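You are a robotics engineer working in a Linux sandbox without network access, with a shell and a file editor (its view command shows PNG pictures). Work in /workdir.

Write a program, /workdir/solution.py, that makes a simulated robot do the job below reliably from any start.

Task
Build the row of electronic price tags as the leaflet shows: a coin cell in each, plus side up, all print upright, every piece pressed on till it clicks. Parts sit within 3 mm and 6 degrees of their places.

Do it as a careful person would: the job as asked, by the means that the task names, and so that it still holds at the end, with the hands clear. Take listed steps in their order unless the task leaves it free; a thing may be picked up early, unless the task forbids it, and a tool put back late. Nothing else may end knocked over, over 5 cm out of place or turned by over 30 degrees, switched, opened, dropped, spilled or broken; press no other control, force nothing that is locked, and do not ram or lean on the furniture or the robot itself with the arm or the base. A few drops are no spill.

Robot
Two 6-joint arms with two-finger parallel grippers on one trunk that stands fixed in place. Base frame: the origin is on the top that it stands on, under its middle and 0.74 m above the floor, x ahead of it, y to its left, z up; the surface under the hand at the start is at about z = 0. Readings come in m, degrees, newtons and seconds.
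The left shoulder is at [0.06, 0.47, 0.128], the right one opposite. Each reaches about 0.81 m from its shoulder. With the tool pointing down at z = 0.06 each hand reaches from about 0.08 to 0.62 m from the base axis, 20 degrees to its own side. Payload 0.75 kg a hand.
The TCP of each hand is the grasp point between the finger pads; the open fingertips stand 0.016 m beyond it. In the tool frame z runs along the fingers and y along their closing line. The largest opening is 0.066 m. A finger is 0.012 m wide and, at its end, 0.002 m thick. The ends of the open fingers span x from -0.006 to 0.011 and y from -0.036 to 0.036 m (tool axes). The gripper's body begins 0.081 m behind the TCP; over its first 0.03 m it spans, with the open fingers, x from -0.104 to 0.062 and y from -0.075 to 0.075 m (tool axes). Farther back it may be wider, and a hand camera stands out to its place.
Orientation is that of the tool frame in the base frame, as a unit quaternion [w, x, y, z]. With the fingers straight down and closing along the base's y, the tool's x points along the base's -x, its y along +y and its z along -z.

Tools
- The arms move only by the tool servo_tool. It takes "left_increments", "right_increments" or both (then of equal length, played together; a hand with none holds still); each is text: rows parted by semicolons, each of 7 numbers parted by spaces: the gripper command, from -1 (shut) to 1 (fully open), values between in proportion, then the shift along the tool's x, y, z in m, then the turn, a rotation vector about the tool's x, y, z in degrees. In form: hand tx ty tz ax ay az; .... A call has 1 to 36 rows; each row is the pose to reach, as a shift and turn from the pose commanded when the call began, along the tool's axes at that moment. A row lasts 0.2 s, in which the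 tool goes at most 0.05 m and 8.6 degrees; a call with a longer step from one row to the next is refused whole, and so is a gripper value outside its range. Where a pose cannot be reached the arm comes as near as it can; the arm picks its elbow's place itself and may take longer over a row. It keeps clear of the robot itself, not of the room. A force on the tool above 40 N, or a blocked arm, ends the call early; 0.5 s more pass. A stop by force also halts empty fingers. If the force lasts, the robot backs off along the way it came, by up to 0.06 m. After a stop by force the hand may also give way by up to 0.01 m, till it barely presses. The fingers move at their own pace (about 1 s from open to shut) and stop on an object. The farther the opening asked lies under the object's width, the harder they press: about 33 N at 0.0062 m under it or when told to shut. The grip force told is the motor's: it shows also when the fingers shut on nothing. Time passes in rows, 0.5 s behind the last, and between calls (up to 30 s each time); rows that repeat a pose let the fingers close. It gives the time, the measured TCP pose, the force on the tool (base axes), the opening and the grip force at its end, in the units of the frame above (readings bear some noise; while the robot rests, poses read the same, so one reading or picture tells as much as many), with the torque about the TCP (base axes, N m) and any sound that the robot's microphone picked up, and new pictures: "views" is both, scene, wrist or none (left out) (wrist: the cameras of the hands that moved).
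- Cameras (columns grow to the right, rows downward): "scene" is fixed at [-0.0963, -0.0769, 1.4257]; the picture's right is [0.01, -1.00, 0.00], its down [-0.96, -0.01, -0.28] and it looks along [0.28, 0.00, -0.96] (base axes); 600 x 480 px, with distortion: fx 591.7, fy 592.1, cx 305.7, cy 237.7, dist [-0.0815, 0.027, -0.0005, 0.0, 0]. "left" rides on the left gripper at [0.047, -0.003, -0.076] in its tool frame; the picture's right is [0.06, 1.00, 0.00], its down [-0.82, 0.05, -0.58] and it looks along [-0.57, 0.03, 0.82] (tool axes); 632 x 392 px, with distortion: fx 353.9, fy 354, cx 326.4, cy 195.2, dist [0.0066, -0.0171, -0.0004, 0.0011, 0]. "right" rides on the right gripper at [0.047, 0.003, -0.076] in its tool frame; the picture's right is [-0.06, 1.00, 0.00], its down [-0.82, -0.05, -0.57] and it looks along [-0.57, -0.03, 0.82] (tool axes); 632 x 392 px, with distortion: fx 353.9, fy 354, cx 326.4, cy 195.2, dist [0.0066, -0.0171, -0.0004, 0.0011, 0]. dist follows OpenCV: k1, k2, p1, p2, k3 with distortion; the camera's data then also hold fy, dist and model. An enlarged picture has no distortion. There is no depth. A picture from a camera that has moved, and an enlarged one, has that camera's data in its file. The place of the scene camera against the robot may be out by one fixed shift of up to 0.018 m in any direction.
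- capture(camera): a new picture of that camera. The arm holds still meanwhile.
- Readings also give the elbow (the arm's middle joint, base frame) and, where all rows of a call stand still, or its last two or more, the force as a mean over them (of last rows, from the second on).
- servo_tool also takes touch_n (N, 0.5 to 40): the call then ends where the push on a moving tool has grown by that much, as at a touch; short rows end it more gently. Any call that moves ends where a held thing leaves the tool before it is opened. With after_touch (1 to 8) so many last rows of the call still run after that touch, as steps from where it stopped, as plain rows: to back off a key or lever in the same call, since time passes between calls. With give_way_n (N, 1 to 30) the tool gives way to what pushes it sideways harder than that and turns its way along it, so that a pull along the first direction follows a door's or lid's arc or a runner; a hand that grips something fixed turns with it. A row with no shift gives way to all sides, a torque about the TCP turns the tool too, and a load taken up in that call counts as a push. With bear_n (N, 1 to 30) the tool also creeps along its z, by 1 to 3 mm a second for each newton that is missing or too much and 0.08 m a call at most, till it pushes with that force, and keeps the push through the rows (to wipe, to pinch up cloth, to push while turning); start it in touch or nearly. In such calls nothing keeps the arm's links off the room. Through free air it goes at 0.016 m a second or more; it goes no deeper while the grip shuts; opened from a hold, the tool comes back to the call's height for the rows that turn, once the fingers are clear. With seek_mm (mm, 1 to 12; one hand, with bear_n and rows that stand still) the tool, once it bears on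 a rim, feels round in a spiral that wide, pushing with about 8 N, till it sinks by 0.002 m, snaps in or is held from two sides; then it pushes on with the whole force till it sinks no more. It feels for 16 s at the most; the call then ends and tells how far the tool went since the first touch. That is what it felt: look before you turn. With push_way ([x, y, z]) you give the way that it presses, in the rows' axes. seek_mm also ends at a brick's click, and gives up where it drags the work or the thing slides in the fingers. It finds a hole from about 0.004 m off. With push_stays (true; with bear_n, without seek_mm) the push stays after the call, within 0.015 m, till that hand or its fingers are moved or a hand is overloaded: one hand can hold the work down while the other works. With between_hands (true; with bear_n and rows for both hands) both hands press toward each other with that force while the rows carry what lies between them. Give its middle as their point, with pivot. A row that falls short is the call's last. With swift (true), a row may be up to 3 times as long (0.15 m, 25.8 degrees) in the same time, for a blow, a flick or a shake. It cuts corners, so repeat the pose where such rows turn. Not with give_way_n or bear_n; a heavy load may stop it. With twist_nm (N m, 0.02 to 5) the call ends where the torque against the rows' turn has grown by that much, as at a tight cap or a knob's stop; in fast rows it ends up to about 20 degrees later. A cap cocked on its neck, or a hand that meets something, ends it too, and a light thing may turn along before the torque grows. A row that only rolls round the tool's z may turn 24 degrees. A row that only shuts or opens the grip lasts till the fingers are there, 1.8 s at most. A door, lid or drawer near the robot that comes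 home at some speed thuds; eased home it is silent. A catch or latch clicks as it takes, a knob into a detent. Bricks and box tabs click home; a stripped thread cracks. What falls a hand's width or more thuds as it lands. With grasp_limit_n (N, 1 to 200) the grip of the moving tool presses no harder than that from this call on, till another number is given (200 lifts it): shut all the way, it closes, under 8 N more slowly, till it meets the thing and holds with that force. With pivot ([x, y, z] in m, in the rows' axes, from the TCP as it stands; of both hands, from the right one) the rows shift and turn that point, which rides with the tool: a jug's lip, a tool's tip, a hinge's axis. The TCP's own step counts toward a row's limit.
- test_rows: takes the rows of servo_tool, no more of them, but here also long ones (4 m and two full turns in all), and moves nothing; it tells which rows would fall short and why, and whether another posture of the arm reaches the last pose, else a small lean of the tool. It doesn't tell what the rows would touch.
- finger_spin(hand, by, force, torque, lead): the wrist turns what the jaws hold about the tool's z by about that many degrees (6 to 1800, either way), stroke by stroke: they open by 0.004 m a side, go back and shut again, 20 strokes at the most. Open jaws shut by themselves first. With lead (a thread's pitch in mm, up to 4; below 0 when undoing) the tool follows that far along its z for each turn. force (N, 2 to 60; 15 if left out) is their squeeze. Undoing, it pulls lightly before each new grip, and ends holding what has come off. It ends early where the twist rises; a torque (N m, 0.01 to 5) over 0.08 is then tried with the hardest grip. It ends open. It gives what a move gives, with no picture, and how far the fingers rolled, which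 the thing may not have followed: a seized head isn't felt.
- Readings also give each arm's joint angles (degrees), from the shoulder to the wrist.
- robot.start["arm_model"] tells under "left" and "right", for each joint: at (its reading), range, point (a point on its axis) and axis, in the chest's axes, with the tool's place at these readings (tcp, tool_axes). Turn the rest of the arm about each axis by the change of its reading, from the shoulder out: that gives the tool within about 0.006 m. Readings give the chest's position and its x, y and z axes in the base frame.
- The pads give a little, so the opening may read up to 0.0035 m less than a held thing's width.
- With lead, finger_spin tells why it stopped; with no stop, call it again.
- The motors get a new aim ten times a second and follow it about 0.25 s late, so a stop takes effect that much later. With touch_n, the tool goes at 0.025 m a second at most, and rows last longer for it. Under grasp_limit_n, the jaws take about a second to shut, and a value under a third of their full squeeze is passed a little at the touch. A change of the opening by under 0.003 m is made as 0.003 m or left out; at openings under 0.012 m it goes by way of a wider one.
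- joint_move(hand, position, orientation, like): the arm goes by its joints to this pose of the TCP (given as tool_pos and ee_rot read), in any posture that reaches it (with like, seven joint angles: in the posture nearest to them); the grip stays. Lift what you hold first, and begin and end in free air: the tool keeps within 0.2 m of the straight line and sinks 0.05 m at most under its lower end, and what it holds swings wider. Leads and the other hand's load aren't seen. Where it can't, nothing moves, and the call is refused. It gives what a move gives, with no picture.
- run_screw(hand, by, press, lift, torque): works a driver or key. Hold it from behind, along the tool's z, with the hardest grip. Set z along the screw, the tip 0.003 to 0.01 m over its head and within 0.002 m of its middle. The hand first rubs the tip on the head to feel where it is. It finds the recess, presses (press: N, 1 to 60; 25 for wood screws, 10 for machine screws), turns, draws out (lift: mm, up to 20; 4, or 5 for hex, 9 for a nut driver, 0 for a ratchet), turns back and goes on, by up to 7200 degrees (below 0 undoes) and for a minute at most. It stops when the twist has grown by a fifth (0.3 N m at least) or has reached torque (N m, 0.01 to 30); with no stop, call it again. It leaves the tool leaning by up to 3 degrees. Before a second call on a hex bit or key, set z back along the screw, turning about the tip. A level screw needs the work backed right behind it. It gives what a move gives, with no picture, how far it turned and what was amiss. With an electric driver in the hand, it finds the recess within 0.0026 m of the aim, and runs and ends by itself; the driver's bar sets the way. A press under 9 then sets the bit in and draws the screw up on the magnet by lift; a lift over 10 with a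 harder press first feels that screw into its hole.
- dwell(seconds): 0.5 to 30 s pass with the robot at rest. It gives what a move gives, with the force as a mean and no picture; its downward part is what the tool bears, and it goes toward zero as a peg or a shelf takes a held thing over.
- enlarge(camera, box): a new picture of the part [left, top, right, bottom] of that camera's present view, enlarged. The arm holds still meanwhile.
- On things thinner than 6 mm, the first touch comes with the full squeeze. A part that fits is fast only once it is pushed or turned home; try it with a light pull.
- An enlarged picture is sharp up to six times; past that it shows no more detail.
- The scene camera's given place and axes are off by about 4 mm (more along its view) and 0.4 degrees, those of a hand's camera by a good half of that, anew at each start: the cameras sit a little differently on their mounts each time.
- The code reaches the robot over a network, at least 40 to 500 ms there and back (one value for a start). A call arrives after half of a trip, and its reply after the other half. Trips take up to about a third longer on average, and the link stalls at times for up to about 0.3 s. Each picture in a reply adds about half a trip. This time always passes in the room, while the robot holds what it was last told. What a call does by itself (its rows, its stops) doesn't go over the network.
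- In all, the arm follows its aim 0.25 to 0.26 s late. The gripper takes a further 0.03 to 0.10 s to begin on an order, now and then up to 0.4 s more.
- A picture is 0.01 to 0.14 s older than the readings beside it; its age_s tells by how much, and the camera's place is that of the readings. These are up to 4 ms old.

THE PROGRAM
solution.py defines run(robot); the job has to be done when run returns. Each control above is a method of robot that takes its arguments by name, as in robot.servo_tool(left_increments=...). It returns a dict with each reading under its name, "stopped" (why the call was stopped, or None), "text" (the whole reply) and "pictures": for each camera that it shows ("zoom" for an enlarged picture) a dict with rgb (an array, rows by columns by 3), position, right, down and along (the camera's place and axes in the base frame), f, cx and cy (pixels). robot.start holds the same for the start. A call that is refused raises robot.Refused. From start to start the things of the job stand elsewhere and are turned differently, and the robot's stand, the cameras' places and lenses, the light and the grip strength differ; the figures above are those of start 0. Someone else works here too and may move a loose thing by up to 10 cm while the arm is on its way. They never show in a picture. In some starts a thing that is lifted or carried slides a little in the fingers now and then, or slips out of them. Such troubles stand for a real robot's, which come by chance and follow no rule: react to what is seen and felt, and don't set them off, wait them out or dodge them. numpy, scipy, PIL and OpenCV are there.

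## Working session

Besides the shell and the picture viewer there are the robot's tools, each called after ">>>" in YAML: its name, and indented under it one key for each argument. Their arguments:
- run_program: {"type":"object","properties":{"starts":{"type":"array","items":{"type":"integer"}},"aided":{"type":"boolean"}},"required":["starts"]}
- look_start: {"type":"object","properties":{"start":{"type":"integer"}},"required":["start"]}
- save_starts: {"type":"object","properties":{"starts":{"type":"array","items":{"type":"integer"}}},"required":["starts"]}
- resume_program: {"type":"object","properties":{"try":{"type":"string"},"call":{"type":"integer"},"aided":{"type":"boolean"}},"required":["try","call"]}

Start 0 reads:
time_s: 0.0
left_tool_pos: [0.3469, 0.0579, 0.2059]
left_ee_rot: [-0.007, 0.003, 1.0, 0.01]
left_force: [-0.2, -0.7, 0.3]
left_wrist_torque: [-0.03, 0.0, 0.0]
left_finger_gap: 0.066
left_grasp_force: 0.0
left_joint angles: [55.2, 32.8, 0.0, 46.1, 0.0, 102.5, 54.7]
left_elbow: [0.182, 0.2962, 0.3479]
right_tool_pos: [0.2697, -0.229, 0.3328]
right_ee_rot: [-0.006, -0.001, 1.0, -0.007]
right_force: [0.2, -0.3, 0.3]
right_wrist_torque: [-0.04, -0.03, 0.0]
right_finger_gap: 0.066
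right_grasp_force: 0.0
right_joint angles: [48.9, -3.5, 0.0, 73.8, 0.1, 110.9, 48.8]
right_elbow: [0.0869, -0.4393, 0.431]
chest position: [0.0, -0.0001, 0.1281]
chest axes: [[1.0, -0.0004, 0.0], [0.0004, 1.0, 0.0], [0.0, 0.0, 1.0]]
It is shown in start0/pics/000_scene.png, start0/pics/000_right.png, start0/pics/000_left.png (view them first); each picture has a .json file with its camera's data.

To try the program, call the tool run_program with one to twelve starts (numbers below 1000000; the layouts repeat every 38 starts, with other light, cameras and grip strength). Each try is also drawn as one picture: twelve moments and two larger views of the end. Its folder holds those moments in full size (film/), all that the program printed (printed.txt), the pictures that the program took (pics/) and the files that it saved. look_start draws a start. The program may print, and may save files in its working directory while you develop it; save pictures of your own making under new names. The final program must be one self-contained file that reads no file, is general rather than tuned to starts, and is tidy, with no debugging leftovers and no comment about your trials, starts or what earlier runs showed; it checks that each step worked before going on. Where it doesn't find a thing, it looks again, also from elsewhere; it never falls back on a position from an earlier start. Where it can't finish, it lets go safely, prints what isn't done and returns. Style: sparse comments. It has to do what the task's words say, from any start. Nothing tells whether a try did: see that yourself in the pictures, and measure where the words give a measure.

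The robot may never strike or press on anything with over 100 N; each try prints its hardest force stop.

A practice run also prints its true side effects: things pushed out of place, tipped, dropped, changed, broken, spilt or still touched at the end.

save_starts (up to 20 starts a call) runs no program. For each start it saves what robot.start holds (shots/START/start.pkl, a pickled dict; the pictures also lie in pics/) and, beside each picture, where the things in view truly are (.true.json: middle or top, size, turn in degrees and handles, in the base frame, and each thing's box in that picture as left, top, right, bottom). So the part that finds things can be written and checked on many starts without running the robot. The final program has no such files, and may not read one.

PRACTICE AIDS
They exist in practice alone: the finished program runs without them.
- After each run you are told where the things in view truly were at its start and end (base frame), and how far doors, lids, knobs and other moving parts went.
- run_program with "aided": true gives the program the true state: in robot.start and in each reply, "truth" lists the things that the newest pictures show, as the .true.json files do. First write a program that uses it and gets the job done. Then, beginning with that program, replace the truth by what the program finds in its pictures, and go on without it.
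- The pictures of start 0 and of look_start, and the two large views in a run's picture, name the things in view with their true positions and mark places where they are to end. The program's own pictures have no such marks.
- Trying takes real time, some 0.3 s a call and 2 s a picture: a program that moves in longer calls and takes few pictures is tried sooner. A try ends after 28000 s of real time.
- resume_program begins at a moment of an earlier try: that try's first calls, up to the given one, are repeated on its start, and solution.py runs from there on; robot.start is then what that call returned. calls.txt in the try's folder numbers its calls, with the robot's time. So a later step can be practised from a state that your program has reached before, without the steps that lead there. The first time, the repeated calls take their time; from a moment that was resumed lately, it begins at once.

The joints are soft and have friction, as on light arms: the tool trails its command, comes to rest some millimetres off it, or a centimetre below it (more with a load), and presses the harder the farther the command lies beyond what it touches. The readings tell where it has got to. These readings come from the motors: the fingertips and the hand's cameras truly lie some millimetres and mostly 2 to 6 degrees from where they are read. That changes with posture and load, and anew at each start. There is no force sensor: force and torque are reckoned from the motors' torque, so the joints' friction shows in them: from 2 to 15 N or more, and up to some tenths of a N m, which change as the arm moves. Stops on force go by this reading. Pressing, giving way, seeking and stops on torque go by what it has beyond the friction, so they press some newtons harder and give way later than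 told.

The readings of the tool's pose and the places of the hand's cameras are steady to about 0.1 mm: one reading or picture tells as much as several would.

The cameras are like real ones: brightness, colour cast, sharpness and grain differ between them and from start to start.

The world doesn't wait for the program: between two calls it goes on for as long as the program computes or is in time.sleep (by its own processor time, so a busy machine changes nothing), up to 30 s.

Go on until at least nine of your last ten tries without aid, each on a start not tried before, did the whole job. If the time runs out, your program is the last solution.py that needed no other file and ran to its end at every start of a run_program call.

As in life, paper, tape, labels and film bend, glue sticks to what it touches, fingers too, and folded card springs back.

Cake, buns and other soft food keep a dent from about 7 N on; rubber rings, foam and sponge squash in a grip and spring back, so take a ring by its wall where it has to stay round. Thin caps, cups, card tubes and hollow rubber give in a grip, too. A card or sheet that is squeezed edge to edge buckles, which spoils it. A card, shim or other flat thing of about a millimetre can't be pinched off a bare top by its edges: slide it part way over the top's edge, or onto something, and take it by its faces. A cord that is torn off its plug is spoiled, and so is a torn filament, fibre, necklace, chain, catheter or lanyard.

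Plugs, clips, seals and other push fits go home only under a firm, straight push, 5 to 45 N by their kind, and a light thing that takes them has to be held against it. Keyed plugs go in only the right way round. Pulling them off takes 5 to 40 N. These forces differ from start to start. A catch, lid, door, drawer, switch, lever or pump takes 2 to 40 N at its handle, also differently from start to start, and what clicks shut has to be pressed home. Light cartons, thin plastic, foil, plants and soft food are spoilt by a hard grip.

```bash
cd /workdir; ls -laR . | head -50; cat start0/pics/*.json; nproc; free -g
```

```text
.:
total 16
drwxr-xr-x  4 agent agent 4096 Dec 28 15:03 .
drwxr-xr-x 22 root  root  4096 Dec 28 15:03 ..
drwxr-xr-x  2 agent agent 4096 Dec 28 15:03 pics
drwxr-xr-x  3 agent agent 4096 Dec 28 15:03 start0

./pics:
total 8
drwxr-xr-x 2 agent agent 4096 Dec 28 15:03 .
drwxr-xr-x 4 agent agent 4096 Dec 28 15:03 ..

./start0:
total 12
drwxr-xr-x 3 agent agent 4096 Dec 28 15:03 .
drwxr-xr-x 4 agent agent 4096 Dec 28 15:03 ..
drwxr-xr-x 2 agent agent 4096 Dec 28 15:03 pics

./start0/pics:
total 1000
drwxr-xr-x 2 agent agent   4096 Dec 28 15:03 .
drwxr-xr-x 3 agent agent   4096 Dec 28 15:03 ..
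-rw-r--r-- 1 agent agent    276 Jan  1  1970 000_left.json
-rw-r--r-- 1 agent agent 287368 Jan  1  1970 000_left.png
-rw-r--r-- 1 agent agent    280 Jan  1  1970 000_right.json
-rw-r--r-- 1 agent agent 330224 Jan  1  1970 000_right.png
-rw-r--r-- 1 agent agent    272 Jan  1  1970 000_scene.json
-rw-r--r-- 1 agent agent 378003 Jan  1  1970 000_scene.png
{"position": [0.2996, 0.0542, 0.2817], "right": [-0.0511, 0.9985, 0.0201], "down": [0.8249, 0.0308, 0.5644], "along": [0.563, 0.0454, -0.8253], "f": 353.9, "cx": 326.4, "cy": 195.2, "fy": 354.0, "dist": [0.0066, -0.0171, -0.0004, 0.0011, 0], "model": "radial", "age_s": 0.032}{"position": [0.2227, -0.2246, 0.4086], "right": [0.0587, 0.9982, -0.0147], "down": [0.8242, -0.0401, 0.5648], "along": [0.5632, -0.0453, -0.8251], "f": 353.9, "cx": 326.4, "cy": 195.2, "fy": 354.0, "dist": [0.0066, -0.0171, -0.0004, 0.0011, 0], "model": "radial", "age_s": 0.028}{"position": [-0.0963, -0.0769, 1.4257], "right": [0.0064, -1.0, 0.0], "down": [-0.9602, -0.0062, -0.2793], "along": [0.2793, 0.0018, -0.9602], "f": 591.7, "cx": 305.7, "cy": 237.7, "fy": 592.1, "dist": [-0.0815, 0.027, -0.0005, 0.0, 0], "model": "radial", "age_s": 0.034}2
               total        used        free      shared  buff/cache   available
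Mem:               3           0           3           0           0           3
Swap:              0           0           0
```

View /workdir/start0/pics/000_scene.png

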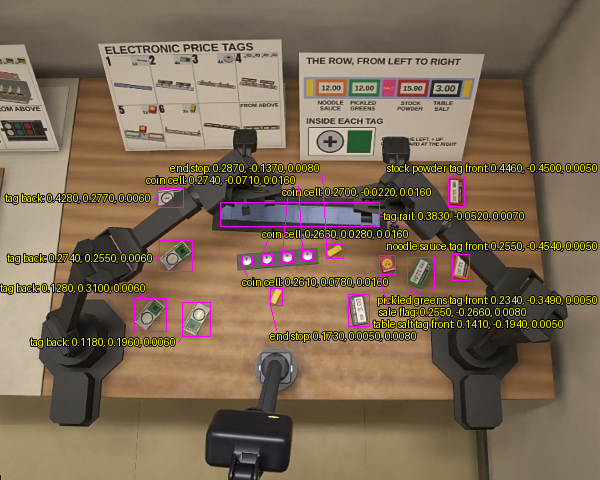

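View /workdir/start0/pics/000_right.png

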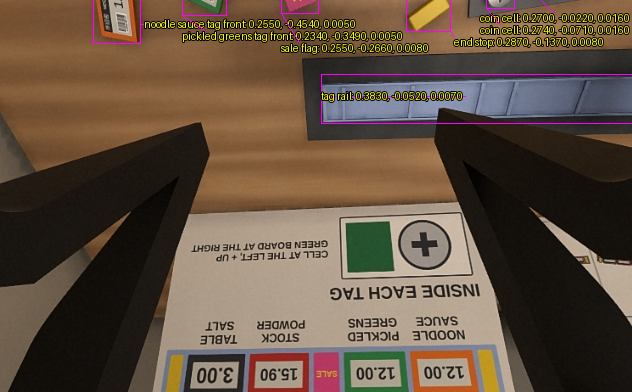

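View /workdir/start0/pics/000_left.png

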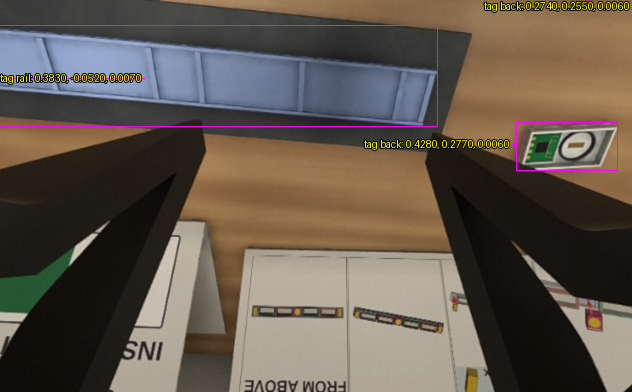

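>>> save_starts:
  starts: [0,1,2,3,4,5,6,7,8,9,10,11,12,13,14,15,16,17,18,19]

```text
shots/0: start.pkl, pics/000_scene.true.json, pics/000_right.true.json, pics/000_left.true.json
shots/1: start.pkl, pics/000_scene.true.json, pics/000_right.true.json, pics/000_left.true.json
shots/2: start.pkl, pics/000_scene.true.json, pics/000_right.true.json, pics/000_left.true.json
shots/3: start.pkl, pics/000_scene.true.json, pics/000_right.true.json, pics/000_left.true.json
shots/4: start.pkl, pics/000_scene.true.json, pics/000_right.true.json, pics/000_left.true.json
shots/5: start.pkl, pics/000_scene.true.json, pics/000_right.true.json, pics/000_left.true.json
shots/6: start.pkl, pics/000_scene.true.json, pics/000_right.true.json, pics/000_left.true.json
shots/7: start.pkl, pics/000_scene.true.json, pics/000_right.true.json, pics/000_left.true.json
shots/8: start.pkl, pics/000_scene.true.json, pics/000_right.true.json, pics/000_left.true.json
shots/9: start.pkl, pics/000_scene.true.json, pics/000_right.true.json, pics/000_left.true.json
shots/10: start.pkl, pics/000_scene.true.json, pics/000_right.true.json, pics/000_left.true.json
shots/11: start.pkl, pics/000_scene.true.json, pics/000_right.true.json, pics/000_left.true.json
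shots/12: start.pkl, pics/000_scene.true.json, pics/000_right.true.json, pics/000_left.true.json
shots/13: start.pkl, pics/000_scene.true.json, pics/000_right.true.json, pics/000_left.true.json
shots/14: start.pkl, pics/000_scene.true.json, pics/000_right.true.json, pics/000_left.true.json
shots/15: start.pkl, pics/000_scene.true.json, pics/000_right.true.json, pics/000_left.true.json
shots/16: start.pkl, pics/000_scene.true.json, pics/000_right.true.json, pics/000_left.true.json
shots/17: start.pkl, pics/000_scene.true.json, pics/000_right.true.json, pics/000_left.true.json
shots/18: start.pkl, pics/000_scene.true.json, pics/000_right.true.json, pics/000_left.true.json
shots/19: start.pkl, pics/000_scene.true.json, pics/000_right.true.json, pics/000_left.true.json
```

```bash
cd /workdir; ls -R shots | head -30; cat shots/0/pics/*scene*.true.json; python3 -c "
import cv2,scipy,numpy,PIL,sys;print(cv2.__version__,scipy.__version__,numpy.__version__,PIL.__version__,sys.version)"; pip list 2>/dev/null
```

```text
shots:
0
1
10
11
12
13
14
15
16
17
18
19
2
3
4
5
6
7
8
9

shots/0:
pics
start.pkl

shots/0/pics:
000_left.json
000_left.png
000_left.true.json
{"time_s": 0.0, "things": [{"name": "tag rail", "centre": [0.383, -0.052, 0.007], "size": [0.398, 0.045, 0.007], "yaw": -92.0, "tilt": 0, "foot_top_z": [0.003, 0.01], "box": [220, 202, 379, 226]}, {"name": "coin cell", "centre": [0.261, 0.078, 0.016], "size": [0.024, 0.024, 0.005], "yaw": -85.0, "tilt": 0, "foot_top_z": [0.013, 0.018], "box": [242, 255, 252, 265]}, {"name": "coin cell", "centre": [0.266, 0.028, 0.016], "size": [0.024, 0.024, 0.005], "yaw": -85.0, "tilt": 0, "foot_top_z": [0.013, 0.018], "box": [262, 254, 272, 264]}, {"name": "coin cell", "centre": [0.27, -0.022, 0.016], "size": [0.024, 0.024, 0.005], "yaw":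 -85.0, "tilt": 0, "foot_top_z": [0.013, 0.018], "box": [282, 252, 292, 262]}, {"name": "coin cell", "centre": [0.274, -0.071, 0.016], "size": [0.024, 0.024, 0.005], "yaw": -85.0, "tilt": 0, "foot_top_z": [0.013, 0.018], "box": [302, 250, 312, 260]}, {"name": "end stop", "centre": [0.173, 0.005, 0.008], "size": [0.016, 0.038, 0.016], "yaw": -115.0, "tilt": 0, "foot_top_z": [0.0, 0.016], "box": [270, 288, 282, 305]}, {"name": "tag back", "centre": [0.428, 0.277, 0.006], "size": [0.072, 0.038, 0.011], "yaw": -83.0, "tilt": 0, "foot_top_z": [0.0, 0.011], "box": [157, 188, 183, 207]}, {"name": "noodle sauce tag front", "centre": [0.255, -0.454, 0.005], "size": [0.072, 0.038, 0.009], "yaw": 165.0, "tilt": 0, "foot_top_z": [0.0, 0.009], "box": [452, 254, 469, 280]}, {"name": "tag back", "centre": [0.118, 0.196, 0.006], "size": [0.072, 0.038, 0.011], "yaw": 153.0, "tilt": 0, "foot_top_z": [0.0, 0.011], "box": [182, 302, 210, 336]}, {"name": "pickled greens tag front", "centre": [0.234, -0.349, 0.005], "size": [0.072, 0.038, 0.009], "yaw": 151.0, "tilt": 0, "foot_top_z": [0.0, 0.009], "box": [407, 257, 434, 289]}, {"name": "sale flag", "centre": [0.255, -0.266, 0.008], "size": [0.03, 0.038, 0.016], "yaw": 105.0, "tilt": 0, "foot_top_z": [0.0, 0.016], "box": [379, 255, 395, 274]}, {"name": "tag back", "centre": [0.274, 0.255, 0.006], "size": [0.072, 0.038, 0.011], "yaw": -49.0, "tilt": 0, "foot_top_z": [0.0, 0.011], "box": [159, 240, 192, 271]}, {"name": "stock powder tag front", "centre": [0.446, -0.45, 0.005], "size": [0.072, 0.038, 0.009], "yaw": 175.0, "tilt": 0, "foot_top_z": [0.0, 0.009], "box": [448, 177, 464, 206]}, {"name": "tag back", "centre": [0.128, 0.31, 0.006], "size": [0.072, 0.038, 0.011], "yaw": -36.0, "tilt": 0, "foot_top_z": [0.0, 0.011], "box": [134, 298, 166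, 331]}, {"name": "table salt tag front", "centre": [0.141, -0.194, 0.005], "size": [0.072, 0.038, 0.009], "yaw": 8.0, "tilt": 0, "foot_top_z": [0.0, 0.009], "box": [348, 294, 369, 326]}, {"name": "end stop", "centre": [0.287, -0.137, 0.008], "size": [0.016, 0.038, 0.016], "yaw": 32.0, "tilt": 0, "foot_top_z": [0.0, 0.016], "box": [326, 244, 343, 258]}]}4.12.0 1.16.1 2.3.5 12.3.0 3.13.15 (main, Aug  5 2026, 12:25:43) [GCC 15.3.0]
```

>>> save_starts:
  starts: [20,21,22,23,24,25,26,27,28,29,30,31,32,33,34,35,36,37]

```text
shots/20: start.pkl, pics/000_scene.true.json, pics/000_right.true.json, pics/000_left.true.json
shots/21: start.pkl, pics/000_scene.true.json, pics/000_right.true.json, pics/000_left.true.json
shots/22: start.pkl, pics/000_scene.true.json, pics/000_right.true.json, pics/000_left.true.json
shots/23: start.pkl, pics/000_scene.true.json, pics/000_right.true.json, pics/000_left.true.json
shots/24: start.pkl, pics/000_scene.true.json, pics/000_right.true.json, pics/000_left.true.json
shots/25: start.pkl, pics/000_scene.true.json, pics/000_right.true.json, pics/000_left.true.json
shots/26: start.pkl, pics/000_scene.true.json, pics/000_right.true.json, pics/000_left.true.json
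shots/27: start.pkl, pics/000_scene.true.json, pics/000_right.true.json, pics/000_left.true.json
shots/28: start.pkl, pics/000_scene.true.json, pics/000_right.true.json, pics/000_left.true.json
shots/29: start.pkl, pics/000_scene.true.json, pics/000_right.true.json, pics/000_left.true.json
shots/30: start.pkl, pics/000_scene.true.json, pics/000_right.true.json, pics/000_left.true.json
shots/31: start.pkl, pics/000_scene.true.json, pics/000_right.true.json, pics/000_left.true.json
shots/32: start.pkl, pics/000_scene.true.json, pics/000_right.true.json, pics/000_left.true.json
shots/33: start.pkl, pics/000_scene.true.json, pics/000_right.true.json, pics/000_left.true.json
shots/34: start.pkl, pics/000_scene.true.json, pics/000_right.true.json, pics/000_left.true.json
shots/35: start.pkl, pics/000_scene.true.json, pics/000_right.true.json, pics/000_left.true.json
shots/36: start.pkl, pics/000_scene.true.json, pics/000_right.true.json, pics/000_left.true.json
shots/37: start.pkl, pics/000_scene.true.json, pics/000_right.true.json, pics/000_left.true.json
```

```bash
cd /workdir; mkdir -p dev; cat > dev/mont.py <<'E'
import cv2,sys,numpy as np
def mont(ims,cols,out,scale=1):
    ims=[cv2.imread(i) if isinstance(i,str) else i for i in ims]
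    ims=[cv2.resize(i,None,fx=scale,fy=scale,interpolation=cv2.INTER_CUBIC if scale>1 else cv2.INTER_AREA) for i in ims]
    h=max(i.shape[0] for i in ims);w=max(i.shape[1] for i in ims)
    rows=(len(ims)+cols-1)//cols
    M=np.zeros((rows*h,cols*w,3),np.uint8)
    for k,i in enumerate(ims):
        M[k//cols*h:k//cols*h+i.shape[0],k%cols*w:k%cols*w+i.shape[1]]=i
    cv2.imwrite(out,M)
if __name__=='__main__':
    mont(sys.argv[4:],int(sys.argv[2]),sys.argv[1],float(sys.argv[3]))
E
python3 dev/mont.py dev/m.png 3 1 shots/{1,2,3,4,5,6,7,8,9}/pics/000_scene.png
python3 -c "
import pickle
d=pickle.load(open('shots/0/start.pkl','rb'))
for k,v in d.items():
    if k=='pictures':
        for c,p in v.items(): print(c,{a:(b if a!='rgb' else b.shape) for a,b in p.items()})
    else: print(repr(k),v)
"
```

```text
'stopped' None
'text' time_s: 0.0
left_tool_pos: [0.3469, 0.0579, 0.2059]
left_ee_rot: [-0.007, 0.003, 1.0, 0.01]
left_force: [-0.2, -0.7, 0.3]
left_wrist_torque: [-0.03, 0.0, 0.0]
left_finger_gap: 0.066
left_grasp_force: 0.0
left_joint angles: [55.2, 32.8, 0.0, 46.1, 0.0, 102.5, 54.7]
left_elbow: [0.182, 0.2962, 0.3479]
right_tool_pos: [0.2697, -0.229, 0.3328]
right_ee_rot: [-0.006, -0.001, 1.0, -0.007]
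right_force: [0.2, -0.3, 0.3]
right_wrist_torque: [-0.04, -0.03, 0.0]
right_finger_gap: 0.066
right_grasp_force: 0.0
right_joint angles: [48.9, -3.5, 0.0, 73.8, 0.1, 110.9, 48.8]
right_elbow: [0.0869, -0.4393, 0.431]
chest position: [0.0, -0.0001, 0.1281]
chest axes: [[1.0, -0.0004, 0.0], [0.0004, 1.0, 0.0], [0.0, 0.0, 1.0]]
'time_s' 0.0
'left_tool_pos' [0.3469, 0.0579, 0.2059]
'left_ee_rot' [-0.007, 0.003, 1.0, 0.01]
'left_force' [-0.2, -0.7, 0.3]
'left_wrist_torque' [-0.03, 0.0, 0.0]
'left_finger_gap' 0.066
'left_grasp_force' 0.0
'left_joint angles' [55.2, 32.8, 0.0, 46.1, 0.0, 102.5, 54.7]
'left_elbow' [0.182, 0.2962, 0.3479]
'right_tool_pos' [0.2697, -0.229, 0.3328]
'right_ee_rot' [-0.006, -0.001, 1.0, -0.007]
'right_force' [0.2, -0.3, 0.3]
'right_wrist_torque' [-0.04, -0.03, 0.0]
'right_finger_gap' 0.066
'right_grasp_force' 0.0
'right_joint angles' [48.9, -3.5, 0.0, 73.8, 0.1, 110.9, 48.8]
'right_elbow' [0.0869, -0.4393, 0.431]
'chest position' [0.0, -0.0001, 0.1281]
'chest axes' [[1.0, -0.0004, 0.0], [0.0004, 1.0, 0.0], [0.0, 0.0, 1.0]]
scene {'position': array([-0.0963, -0.0769,  1.4257]), 'right': array([ 0.0064, -1.    ,  0.    ]), 'down': array([-0.9602, -0.0062, -0.2793]), 'along': array([ 0.2793,  0.0018, -0.9602]), 'f': 591.7, 'cx': 305.7, 'cy': 237.7, 'fy': 592.1, 'dist': array([-0.0815,  0.027 , -0.0005,  0.    ,  0.    ]), 'model': 'radial', 'age_s': 0.034, 'rgb': (480, 600, 3)}
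right {'position': array([ 0.2227, -0.2246,  0.4086]), 'right': array([ 0.0587,  0.9982, -0.0147]), 'down': array([ 0.8242, -0.0401,  0.5648]), 'along': array([ 0.5632, -0.0453, -0.8251]), 'f': 353.9, 'cx': 326.4, 'cy': 195.2, 'fy': 354.0, 'dist': array([ 0.0066, -0.0171, -0.0004,  0.0011,  0.    ]), 'model': 'radial', 'age_s': 0.028, 'rgb': (392, 632, 3)}
left {'position': array([0.2996, 0.0542, 0.2817]), 'right': array([-0.0511,  0.9985,  0.0201]), 'down': array([0.8249, 0.0308, 0.5644]), 'along': array([ 0.563 ,  0.0454, -0.8253]), 'f': 353.9, 'cx': 326.4, 'cy': 195.2, 'fy': 354.0, 'dist': array([ 0.0066, -0.0171, -0.0004,  0.0011,  0.    ]), 'model': 'radial', 'age_s': 0.032, 'rgb': (392, 632, 3)}
'arm_model' {'left': {'at': [55.15, 32.78, 0.0, 46.15, 0.03, 102.46, 54.69], 'range': [[-175.0, 175.0], [-104.0, 70.0], [0.0, 0.0], [2.0, 178.0], [-175.0, 175.0], [-105.0, 126.0], [-175.0, 175.0]], 'point': [[0.06, 0.47, -0.048], [0.06, 0.47, 0.0], [0.06, 0.47, 0.0], [0.1814, 0.2956, 0.22], [0.2936, 0.1345, 0.2585], [0.3496, 0.054, 0.2777], [0.3481, 0.0561, 0.1729]], 'axis': [[0.0, 0.0, -1.0], [0.8207, 0.5714, 0.0], [0.0, 0.0, 0.0], [0.8207, 0.5714, 0.0], [-0.5608, 0.8054, -0.1921], [0.8207, 0.5713, -0.0005], [0.0143, -0.0195, 0.9997]], 'slides': [False, False, False, False, False, False, False], 'tcp': [0.3469, 0.0579, 0.078], 'tool_axes': [[-0.9999, 0.0073, 0.0136], [0.0076, 0.9998, 0.0194], [-0.0135, 0.0195, -0.9997]]}, 'right': {'at': [48.9, -3.54, 0.0, 73.78, 0.06, 110.85, 48.76], 'range': [[-175.0, 175.0], [-104.0, 70.0], [0.0, 0.0], [2.0, 178.0], [-175.0, 175.0], [-105.0, 126.0], [-175.0, 175.0]], 'point': [[0.06, -0.47, -0.048], [0.06, -0.47, 0.0], [0.06, -0.47, 0.0], [0.0869, -0.4392, 0.3031], [0.2106, -0.2973, 0.3707], [0.2725, -0.2264, 0.4045], [0.2711, -0.2278,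 0.2998]], 'axis': [[0.0, 0.0, 1.0], [-0.7536, 0.6573, 0.0], [0.0, 0.0, 0.0], [-0.7536, 0.6573, 0.0], [0.6186, 0.7092, 0.338], [-0.7539, 0.657, 0.0011], [-0.0134, -0.0137, -0.9998]], 'slides': [False, False, False, False, False, False, False], 'tcp': [0.2699, -0.2291, 0.2048], 'tool_axes': [[-0.9999, -0.002, 0.0126], [-0.0021, 0.9999, -0.0137], [-0.0126, -0.0137, -0.9998]]}}
```

View /workdir/dev/m.png

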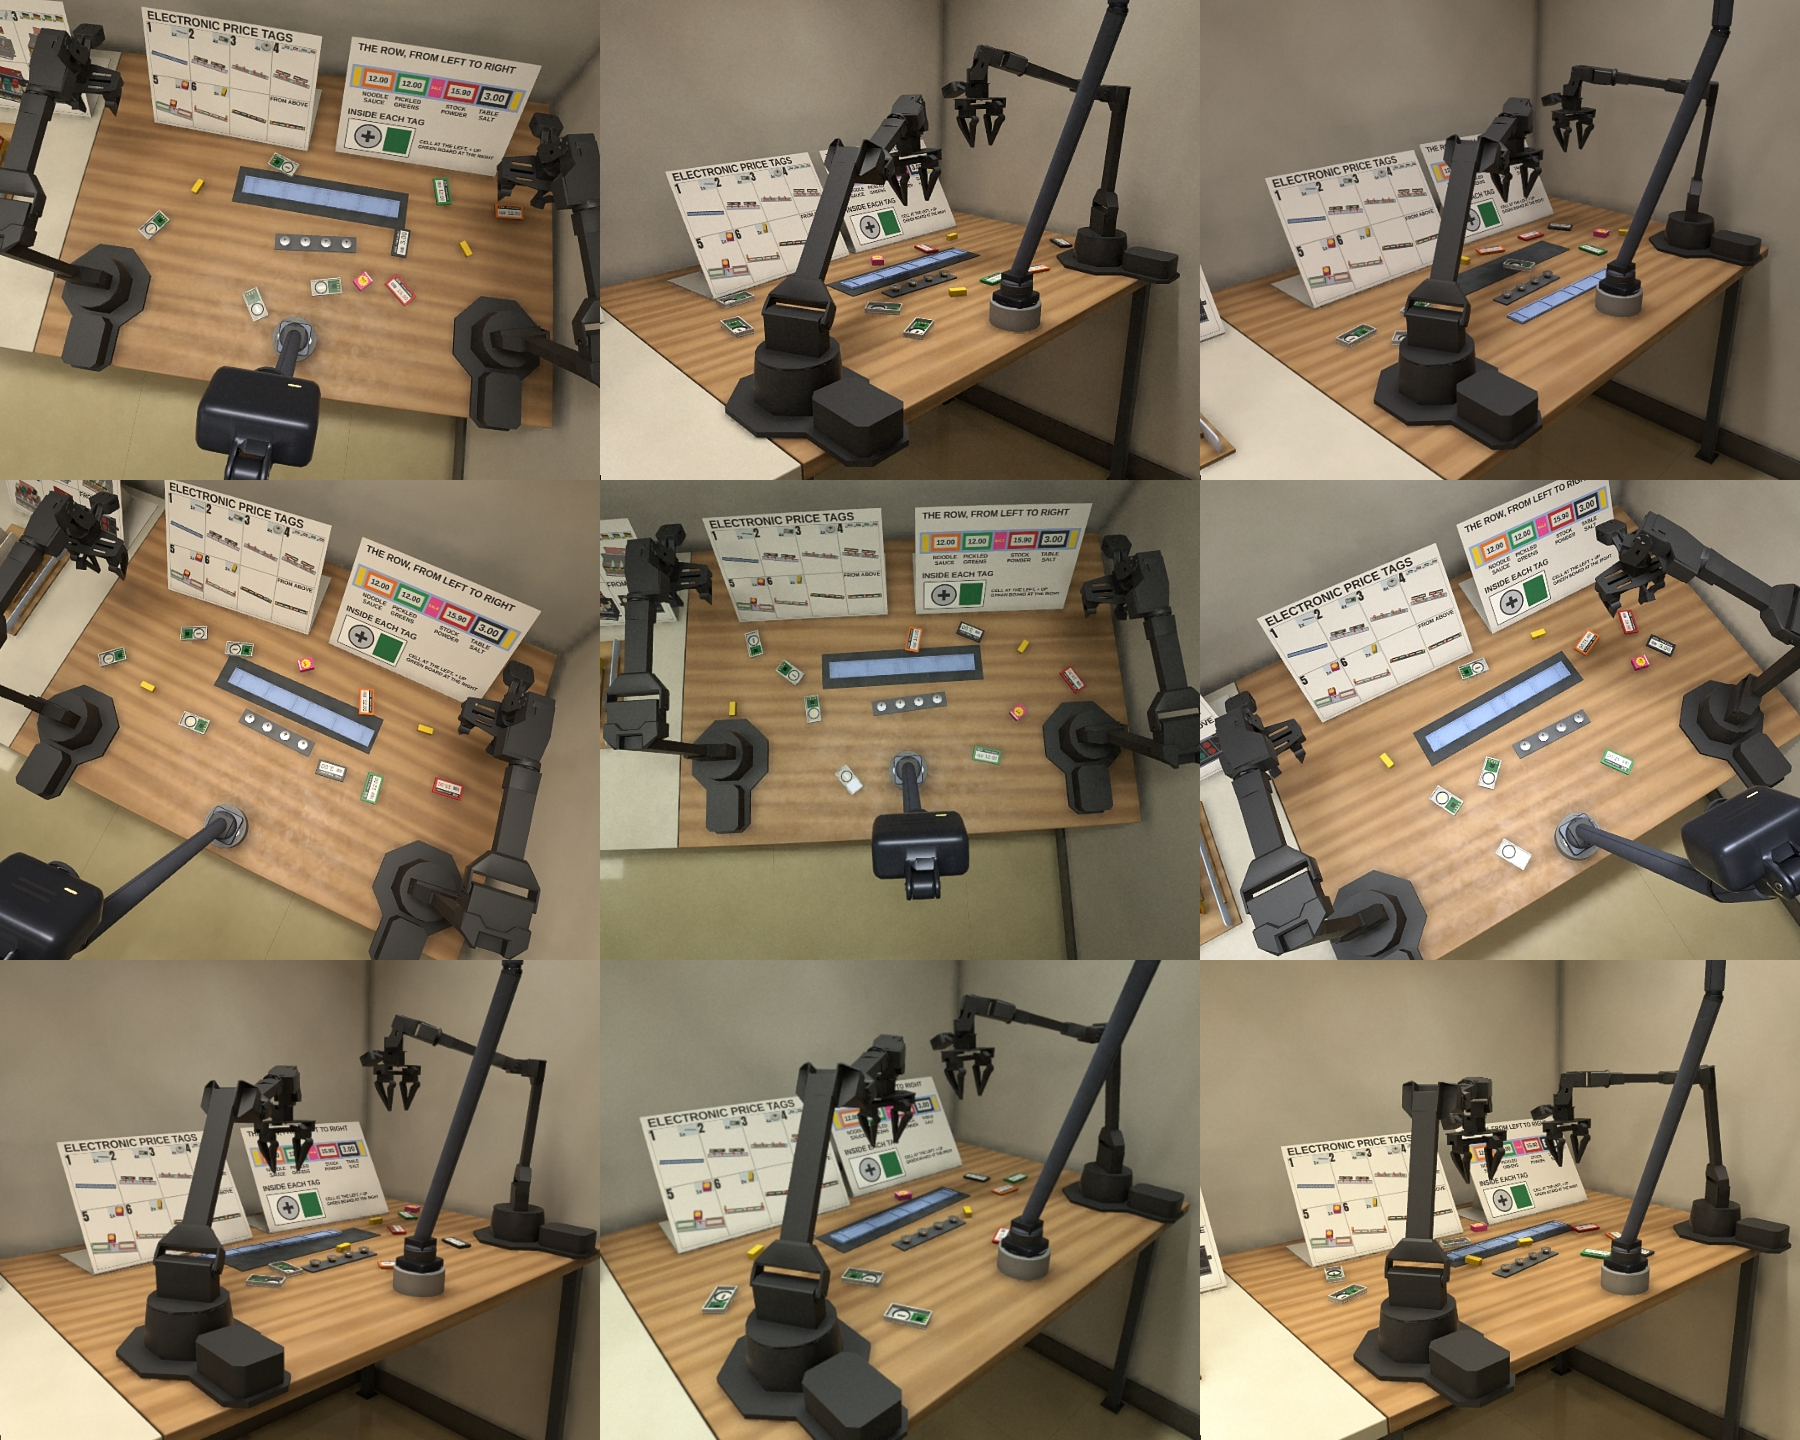

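```bash
cd /workdir; cat > dev/tab.py <<'E'
import json,glob,pickle,numpy as np
for s in range(38):
    T={}
    for f in glob.glob(f'shots/{s}/pics/*.true.json'):
        for t in json.load(open(f))['things']:
            T[(t['name'],tuple(t['centre']))]=t
    d=pickle.load(open(f'shots/{s}/start.pkl','rb'))
    rail=[t for t in T.values() if t['name']=='tag rail']
    cells=[t for t in T.values() if t['name']=='coin cell']
    print(s,len(T),'cam',d['pictures']['scene']['position'].round(2),'rail',[(r['centre'],r['yaw']) for r in rail],'cells',np.mean([c['centre'] for c in cells],0).round(3) if cells else None,[c['yaw'] for c in cells][:1],set(t['tilt'] for t in T.values()), 'sh',d['arm_model']['left']['point'][0],d['arm_model']['right']['point'][0][1],d['chest position'][2])
E
python3 dev/tab.py
```

```text
0 16 cam [-0.1  -0.08  1.43] rail [([0.383, -0.052, 0.007], -92.0)] cells [0.268 0.003 0.016] [-85.0] {0} sh [0.06, 0.47, -0.048] -0.47 0.1281
1 16 cam [-0.09 -0.03  1.12] rail [([0.361, -0.014, 0.007], -92.0)] cells [ 0.239 -0.017  0.016] [-85.0] {0, 1, 4} sh [0.06, 0.47, -0.048] -0.47 0.128
2 16 cam [-0.62  0.91  0.47] rail [([0.372, -0.082, 0.007], -91.0)] cells [ 0.272 -0.018  0.016] [-94.0] {0, 3} sh [0.06, 0.47, -0.048] -0.47 0.1281
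3 16 cam [-0.59  1.02  0.57] rail [([0.117, 0.003, 0.004], -92.0)] cells [0.204 0.06  0.016] [-89.0] {0} sh [0.06, 0.47, -0.048] -0.47 0.128
4 16 cam [ 0.03 -0.18  1.1 ] rail [([0.346, -0.031, 0.007], 89.0)] cells [ 0.26  -0.005  0.016] [-92.0] {0, 3, 4} sh [0.06, 0.47, -0.048] -0.47 0.128
5 16 cam [-0.07  0.    1.16] rail [([0.286, 0.001, 0.007], -89.0)] cells [ 0.181 -0.014  0.016] [-85.0] {0, 3} sh [0.06, 0.47, -0.048] -0.47 0.1279
6 16 cam [-0.07  0.23  1.12] rail [([0.369, -0.01, 0.007], -88.0)] cells [ 0.242 -0.084  0.016] [-91.0] {0} sh [0.06, 0.47, -0.048] -0.47 0.128
7 16 cam [-0.67  0.88  0.41] rail [([0.41, 0.043, 0.006], 86.0)] cells [0.22  0.    0.016] [-90.0] {0, 4} sh [0.06, 0.47, -0.048] -0.47 0.1279
8 16 cam [-0.45  0.71  0.47] rail [([0.348, 0.008, 0.007], -86.0)] cells [0.226 0.027 0.016] [-90.0] {0} sh [0.06, 0.47, -0.048] -0.47 0.1279
9 16 cam [-0.71  0.96  0.49] rail [([0.383, -0.019, 0.007], -88.0)] cells [0.236 0.061 0.016] [-82.0] {0, 3, 4, 5, 15} sh [0.06, 0.47, -0.048] -0.47 0.128
10 16 cam [-0.71  0.9   0.47] rail [([0.308, 0.071, 0.007], -91.0)] cells [ 0.17  -0.018  0.016] [-114.0] {0, 2, 5} sh [0.06, 0.47, -0.048] -0.47 0.1278
11 16 cam [-0.65  0.78  0.55] rail [([0.434, -0.06, 0.007], -107.0)] cells [ 0.288 -0.044  0.016] [-93.0] {0, 3} sh [0.06, 0.47, -0.048] -0.47 0.1282
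12 16 cam [-0.64  0.87  0.72] rail [([0.23, -0.04, 0.007], -91.0)] cells [0.113 0.024 0.016] [-95.0] {0} sh [0.06, 0.47, -0.048] -0.47 0.128
13 16 cam [-0.02 -0.12  1.12] rail [([0.325, -0.053, 0.007], -87.0)] cells [0.184 0.012 0.016] [-104.0] {0, 5} sh [0.06, 0.47, -0.048] -0.47 0.1281
14 16 cam [-0.4   0.64  0.51] rail [([0.369, -0.167, 0.007], -92.0)] cells [ 0.281 -0.034  0.016] [-92.0] {0, 5} sh [0.06, 0.47, -0.048] -0.47 0.128
15 16 cam [-0.32  0.61  1.21] rail [([0.362, -0.065, 0.007], -84.0)] cells [0.224 0.028 0.016] [-89.0] {0, 3} sh [0.06, 0.47, -0.048] -0.47 0.128
16 16 cam [ 0.04 -0.08  1.09] rail [([0.366, -0.043, 0.007], -88.0)] cells [ 0.245 -0.05   0.016] [-95.0] {0, 10} sh [0.06, 0.47, -0.048] -0.47 0.1279
17 16 cam [-0.05 -0.17  1.09] rail [([0.34, 0.0, 0.007], -90.0)] cells [0.184 0.046 0.016] [-58.0] {0, 3} sh [0.06, 0.47, -0.048] -0.47 0.1278
18 16 cam [-0.63  0.91  0.59] rail [([0.352, -0.008, 0.007], -90.0)] cells [ 0.246 -0.011  0.016] [-93.0] {0, 4, 5} sh [0.06, 0.47, -0.048] -0.47 0.128
19 16 cam [-0.04 -0.25  1.42] rail [([0.455, 0.02, 0.006], 79.0)] cells [0.249 0.036 0.016] [-84.0] {0, 3, 7} sh [0.06, 0.47, -0.048] -0.47 0.128
20 16 cam [-1.34  1.53  0.56] rail [([0.477, 0.048, 0.004], 88.0)] cells None [] {0, 12} sh [0.06, 0.47, -0.048] -0.47 0.1279
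21 16 cam [-0.01 -0.05  1.1 ] rail [([0.34, 0.0, 0.007], -90.0)] cells [0.214 0.007 0.016] [-85.0] {0, 3, 5, 6} sh [0.06, 0.47, -0.048] -0.47 0.1278
22 16 cam [-0.18 -0.2   1.39] rail [([0.473, -0.072, 0.006], 88.0)] cells [ 0.282 -0.122  0.016] [-97.0] {0, 5} sh [0.06, 0.47, -0.048] -0.47 0.1279
23 16 cam [-0.11 -0.17  1.48] rail [([0.39, -0.05, 0.007], -90.0)] cells [ 0.26  -0.121  0.016] [-93.0] {0, 5} sh [0.06, 0.47, -0.048] -0.47 0.128
24 16 cam [-0.23  0.73  0.55] rail [([0.37, 0.056, 0.007], -82.0)] cells [ 0.218 -0.008  0.016] [-92.0] {0, 3} sh [0.06, 0.47, -0.048] -0.47 0.1279
25 16 cam [-0.22  1.65  0.65] rail [([0.361, 0.134, 0.007], -96.0)] cells [0.246 0.046 0.016] [-98.0] {0} sh [0.06, 0.47, -0.048] -0.47 0.128
26 16 cam [-0.5   1.07  0.53] rail [([0.333, 0.018, 0.007], -92.0)] cells [ 0.231 -0.041  0.016] [-93.0] {0} sh [0.06, 0.47, -0.048] -0.47 0.1278
27 16 cam [-0.2  -0.13  1.4 ] rail [([0.415, -0.026, 0.007], -102.0)] cells [ 0.27  -0.05   0.016] [-90.0] {0, 7} sh [0.06, 0.47, -0.048] -0.47 0.1281
28 16 cam [-0.28  0.71  0.49] rail [([0.39, -0.05, 0.007], -90.0)] cells [ 0.271 -0.024  0.016] [-91.0] {0, 8} sh [0.06, 0.47, -0.048] -0.47 0.1278
29 16 cam [-0.41  0.54  0.51] rail [([0.39, -0.05, 0.007], -90.0)] cells [ 0.245 -0.033  0.016] [-122.0] {0} sh [0.06, 0.47, -0.048] -0.47 0.128
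30 16 cam [-0.03  0.31  1.4 ] rail [([0.39, -0.05, 0.007], -90.0)] cells [ 0.257 -0.06   0.016] [-85.0] {0} sh [0.06, 0.47, -0.048] -0.47 0.128
31 16 cam [-0.01 -0.07  1.14] rail [([0.348, -0.083, 0.007], 92.0)] cells [ 0.273 -0.048  0.016] [-90.0] {0} sh [0.06, 0.47, -0.048] -0.47 0.128
32 16 cam [-0.07  0.21  1.13] rail [([0.322, 0.085, 0.007], -91.0)] cells [ 0.206 -0.005  0.016] [-91.0] {0, 5} sh [0.06, 0.47, -0.048] -0.47 0.1281
33 16 cam [-0.34  0.63  0.55] rail [([0.384, -0.046, 0.007], -91.0)] cells [ 0.272 -0.075  0.016] [-80.0] {0, 2, 3} sh [0.06, 0.47, -0.048] -0.47 0.1281
34 16 cam [-0.36  0.71  0.55] rail [([0.435, 0.087, 0.004], -91.0)] cells [0.231 0.009 0.016] [-91.0] {0} sh [0.06, 0.47, -0.048] -0.47 0.1279
35 16 cam [-0.18  1.16  0.55] rail [([0.39, -0.05, 0.007], -90.0)] cells [ 0.27  -0.025  0.016] [-90.0] {0, 5} sh [0.06, 0.47, -0.048] -0.47 0.1282
36 16 cam [-0.2  -0.34  1.41] rail [([0.34, 0.0, 0.007], -90.0)] cells [0.217 0.051 0.016] [-90.0] {0, 6} sh [0.06, 0.47, -0.048] -0.47 0.1278
37 16 cam [-0.05  1.28  0.61] rail [([0.39, 0.0, 0.007], -90.0)] cells [0.25  0.054 0.016] [-116.0] {0, 2, 5} sh [0.06, 0.47, -0.048] -0.47 0.128
```

>>> look_start:
  start: 3

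```text
time_s: 0.0
left_tool_pos: [0.2871, 0.0176, 0.2069]
left_ee_rot: [-0.006, 0.005, 1.0, 0.011]
left_force: [-0.1, -0.8, -0.5]
left_wrist_torque: [0.02, 0.0, 0.02]
left_finger_gap: 0.0659
left_grasp_force: 0.0
left_joint angles: [63.3, 34.2, 0.0, 43.5, 0.0, 103.7, 62.8]
left_elbow: [0.1581, 0.2749, 0.3431]
right_tool_pos: [0.3773, -0.3412, 0.2595]
right_ee_rot: [-0.009, -0.001, 1.0, -0.004]
right_force: [-0.8, -0.2, -0.2]
right_wrist_torque: [-0.01, -0.04, -0.01]
right_finger_gap: 0.0659
right_grasp_force: 0.0
right_joint angles: [22.1, -2.2, 0.0, 86.6, 0.0, 96.7, 21.9]
right_elbow: [0.1041, -0.452, 0.4298]
chest position: [0.0002, 0.0001, 0.128]
chest axes: [[1.0, -0.0004, 0.0], [0.0004, 1.0, 0.0], [0.0, 0.0, 1.0]]
pictures: runs/003_start3/pics/000_scene.png, runs/003_start3/pics/000_right.png, runs/003_start3/pics/000_left.png
```

```bash
cd /workdir; python3 dev/mont.py dev/m.png 2 1.3 runs/003_start3/pics/000_{scene,left,right}.png; cat > dev/tab2.py <<'E'
import json,glob,pickle,numpy as np,cv2
from mont import mont
ims=[]
col={'tag rail':(255,160,100),'coin cell':(200,200,200),'end stop':(0,220,255),'tag back':(255,255,255),'sale flag':(200,0,255),'noodle':(0,128,255),'pickle':(0,200,0),'stock ':(0,0,255),'table ':(120,60,60)}
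for s in range(38):
    T={}
    for f in glob.glob(f'shots/{s}/pics/*.true.json'):
        for t in json.load(open(f))['things']:
            T[(t['name'],tuple(t['centre']))]=t
    im=np.zeros((200,330,3),np.uint8)+30
    P=lambda x,y:(int((0.65-y)*250*16),int((0.7-x)*250*16))
    for t in T.values():
        a=np.radians(t['yaw']);u=np.array([np.cos(a),np.sin(a)]);v=np.array([-u[1],u[0]])
        c=np.array(t['centre'][:2]);pts=[P(*(c+i*u*t['size'][0]/2+j*v*t['size'][1]/2)) for i,j in[(1,1),(1,-1),(-1,-1),(-1,1)]]
        cv2.fillPoly(im,[np.array(pts)],col.get(t['name'],col.get(t['name'][:6],(0,255,0))),cv2.LINE_AA,4)
        if t['name'] not in col and t['name'][:6] not in col: print(s,t)
        if t['tilt']>5: print(s,t['name'],t['centre'],t['tilt'])
    for y in(.47,-.47): cv2.circle(im,P(.06,y),25*16,(90,90,90),1,cv2.LINE_AA,4)
    cv2.circle(im,P(0,0),10*16,(90,90,90),1,cv2.LINE_AA,4)
    cv2.putText(im,str(s),(3,15),0,.5,(255,255,255));im[-1]=255;im[:,-1]=255
    ims.append(im)
mont(ims,6,'dev/m2.png')
E
python3 dev/tab2.py
```

```text
7 {'name': 'rubber mat', 'centre': [0.356, -0.013, 0.002], 'size': [0.44, 0.1, 0.003], 'yaw': -89.0, 'tilt': 0, 'foot_top_z': [0.0, 0.003], 'box': [-5, -12, 540, 110]}
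9 end stop [0.331, -0.023, 0.011] 15
10 {'name': 'rubber mat', 'centre': [0.308, 0.071, 0.002], 'size': [0.44, 0.1, 0.003], 'yaw': -91.0, 'tilt': 0, 'foot_top_z': [0.0, 0.003], 'box': [-5, -10, 626, 83]}
16 end stop [0.416, 0.132, 0.01] 10
19 noodle sauce tag front [0.342, -0.131, 0.007] 7
19 {'name': 'cell stand', 'centre': [0.249, 0.036, 0.007], 'size': [0.2, 0.04, 0.013], 'yaw': -84.0, 'tilt': 0, 'foot_top_z': [0.0, 0.013], 'box': [211, -12, 502, 19]}
20 end stop [0.315, 0.072, 0.01] 12
20 {'name': 'rubber mat', 'centre': [0.37, 0.024, 0.002], 'size': [0.44, 0.1, 0.003], 'yaw': -92.0, 'tilt': 0, 'foot_top_z': [0.0, 0.003], 'box': [-6, -11, 587, 146]}
20 {'name': 'cell stand', 'centre': [0.27, 0.0, 0.007], 'size': [0.2, 0.04, 0.013], 'yaw': -90.0, 'tilt': 0, 'foot_top_z': [0.0, 0.013]}
20 {'name': 'price tag chart', 'centre': [0.645, -0.27, 0.133], 'size': [0.42, 0.193, 0.265], 'yaw': -87.0, 'tilt': 0, 'foot_top_z': [0.0, 0.265], 'box': [-6, 235, 236, 402]}
20 {'name': 'price tag leaflet', 'centre': [0.658, 0.244, 0.133], 'size': [0.42, 0.193, 0.265], 'yaw': -90.0, 'tilt': 0, 'foot_top_z': [0.0, 0.265], 'box': [291, 253, 661, 402]}
21 end stop [0.279, 0.063, 0.01] 6
24 {'name': 'rubber mat', 'centre': [0.37, 0.056, 0.002], 'size': [0.44, 0.1, 0.003], 'yaw': -82.0, 'tilt': 0, 'foot_top_z': [0.0, 0.003], 'box': [-6, -10, 615, 130]}
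25 {'name': 'rubber mat', 'centre': [0.379, -0.016, 0.002], 'size': [0.44, 0.1, 0.003], 'yaw': -91.0, 'tilt': 0, 'foot_top_z': [0.0, 0.003], 'box': [-6, -9, 491, 140]}
25 {'name': 'cell stand', 'centre': [0.238, -0.003, 0.007], 'size': [0.2, 0.04, 0.013], 'yaw': -98.0, 'tilt': 0, 'foot_top_z': [0.0, 0.013]}
26 {'name': 'rubber mat', 'centre': [0.333, 0.018, 0.002], 'size': [0.44, 0.1, 0.003], 'yaw': -92.0, 'tilt': 0, 'foot_top_z': [0.0, 0.003], 'box': [-5, -11, 558, 111]}
27 end stop [0.328, -0.167, 0.01] 7
28 end stop [0.451, 0.056, 0.01] 8
31 {'name': 'cell stand', 'centre': [0.273, -0.048, 0.007], 'size': [0.2, 0.04, 0.013], 'yaw': -90.0, 'tilt': 0, 'foot_top_z': [0.0, 0.013], 'box': [64, -12, 356, 44]}
35 {'name': 'price tag chart', 'centre': [0.647, -0.252, 0.133], 'size': [0.42, 0.193, 0.265], 'yaw': -89.0, 'tilt': 0, 'foot_top_z': [0.0, 0.265]}
36 end stop [0.282, 0.031, 0.01] 6
37 {'name': 'rubber mat', 'centre': [0.39, 0.0, 0.002], 'size': [0.44, 0.1, 0.003], 'yaw': -90.0, 'tilt': 0, 'foot_top_z': [0.0, 0.003], 'box': [-6, -11, 538, 145]}
```

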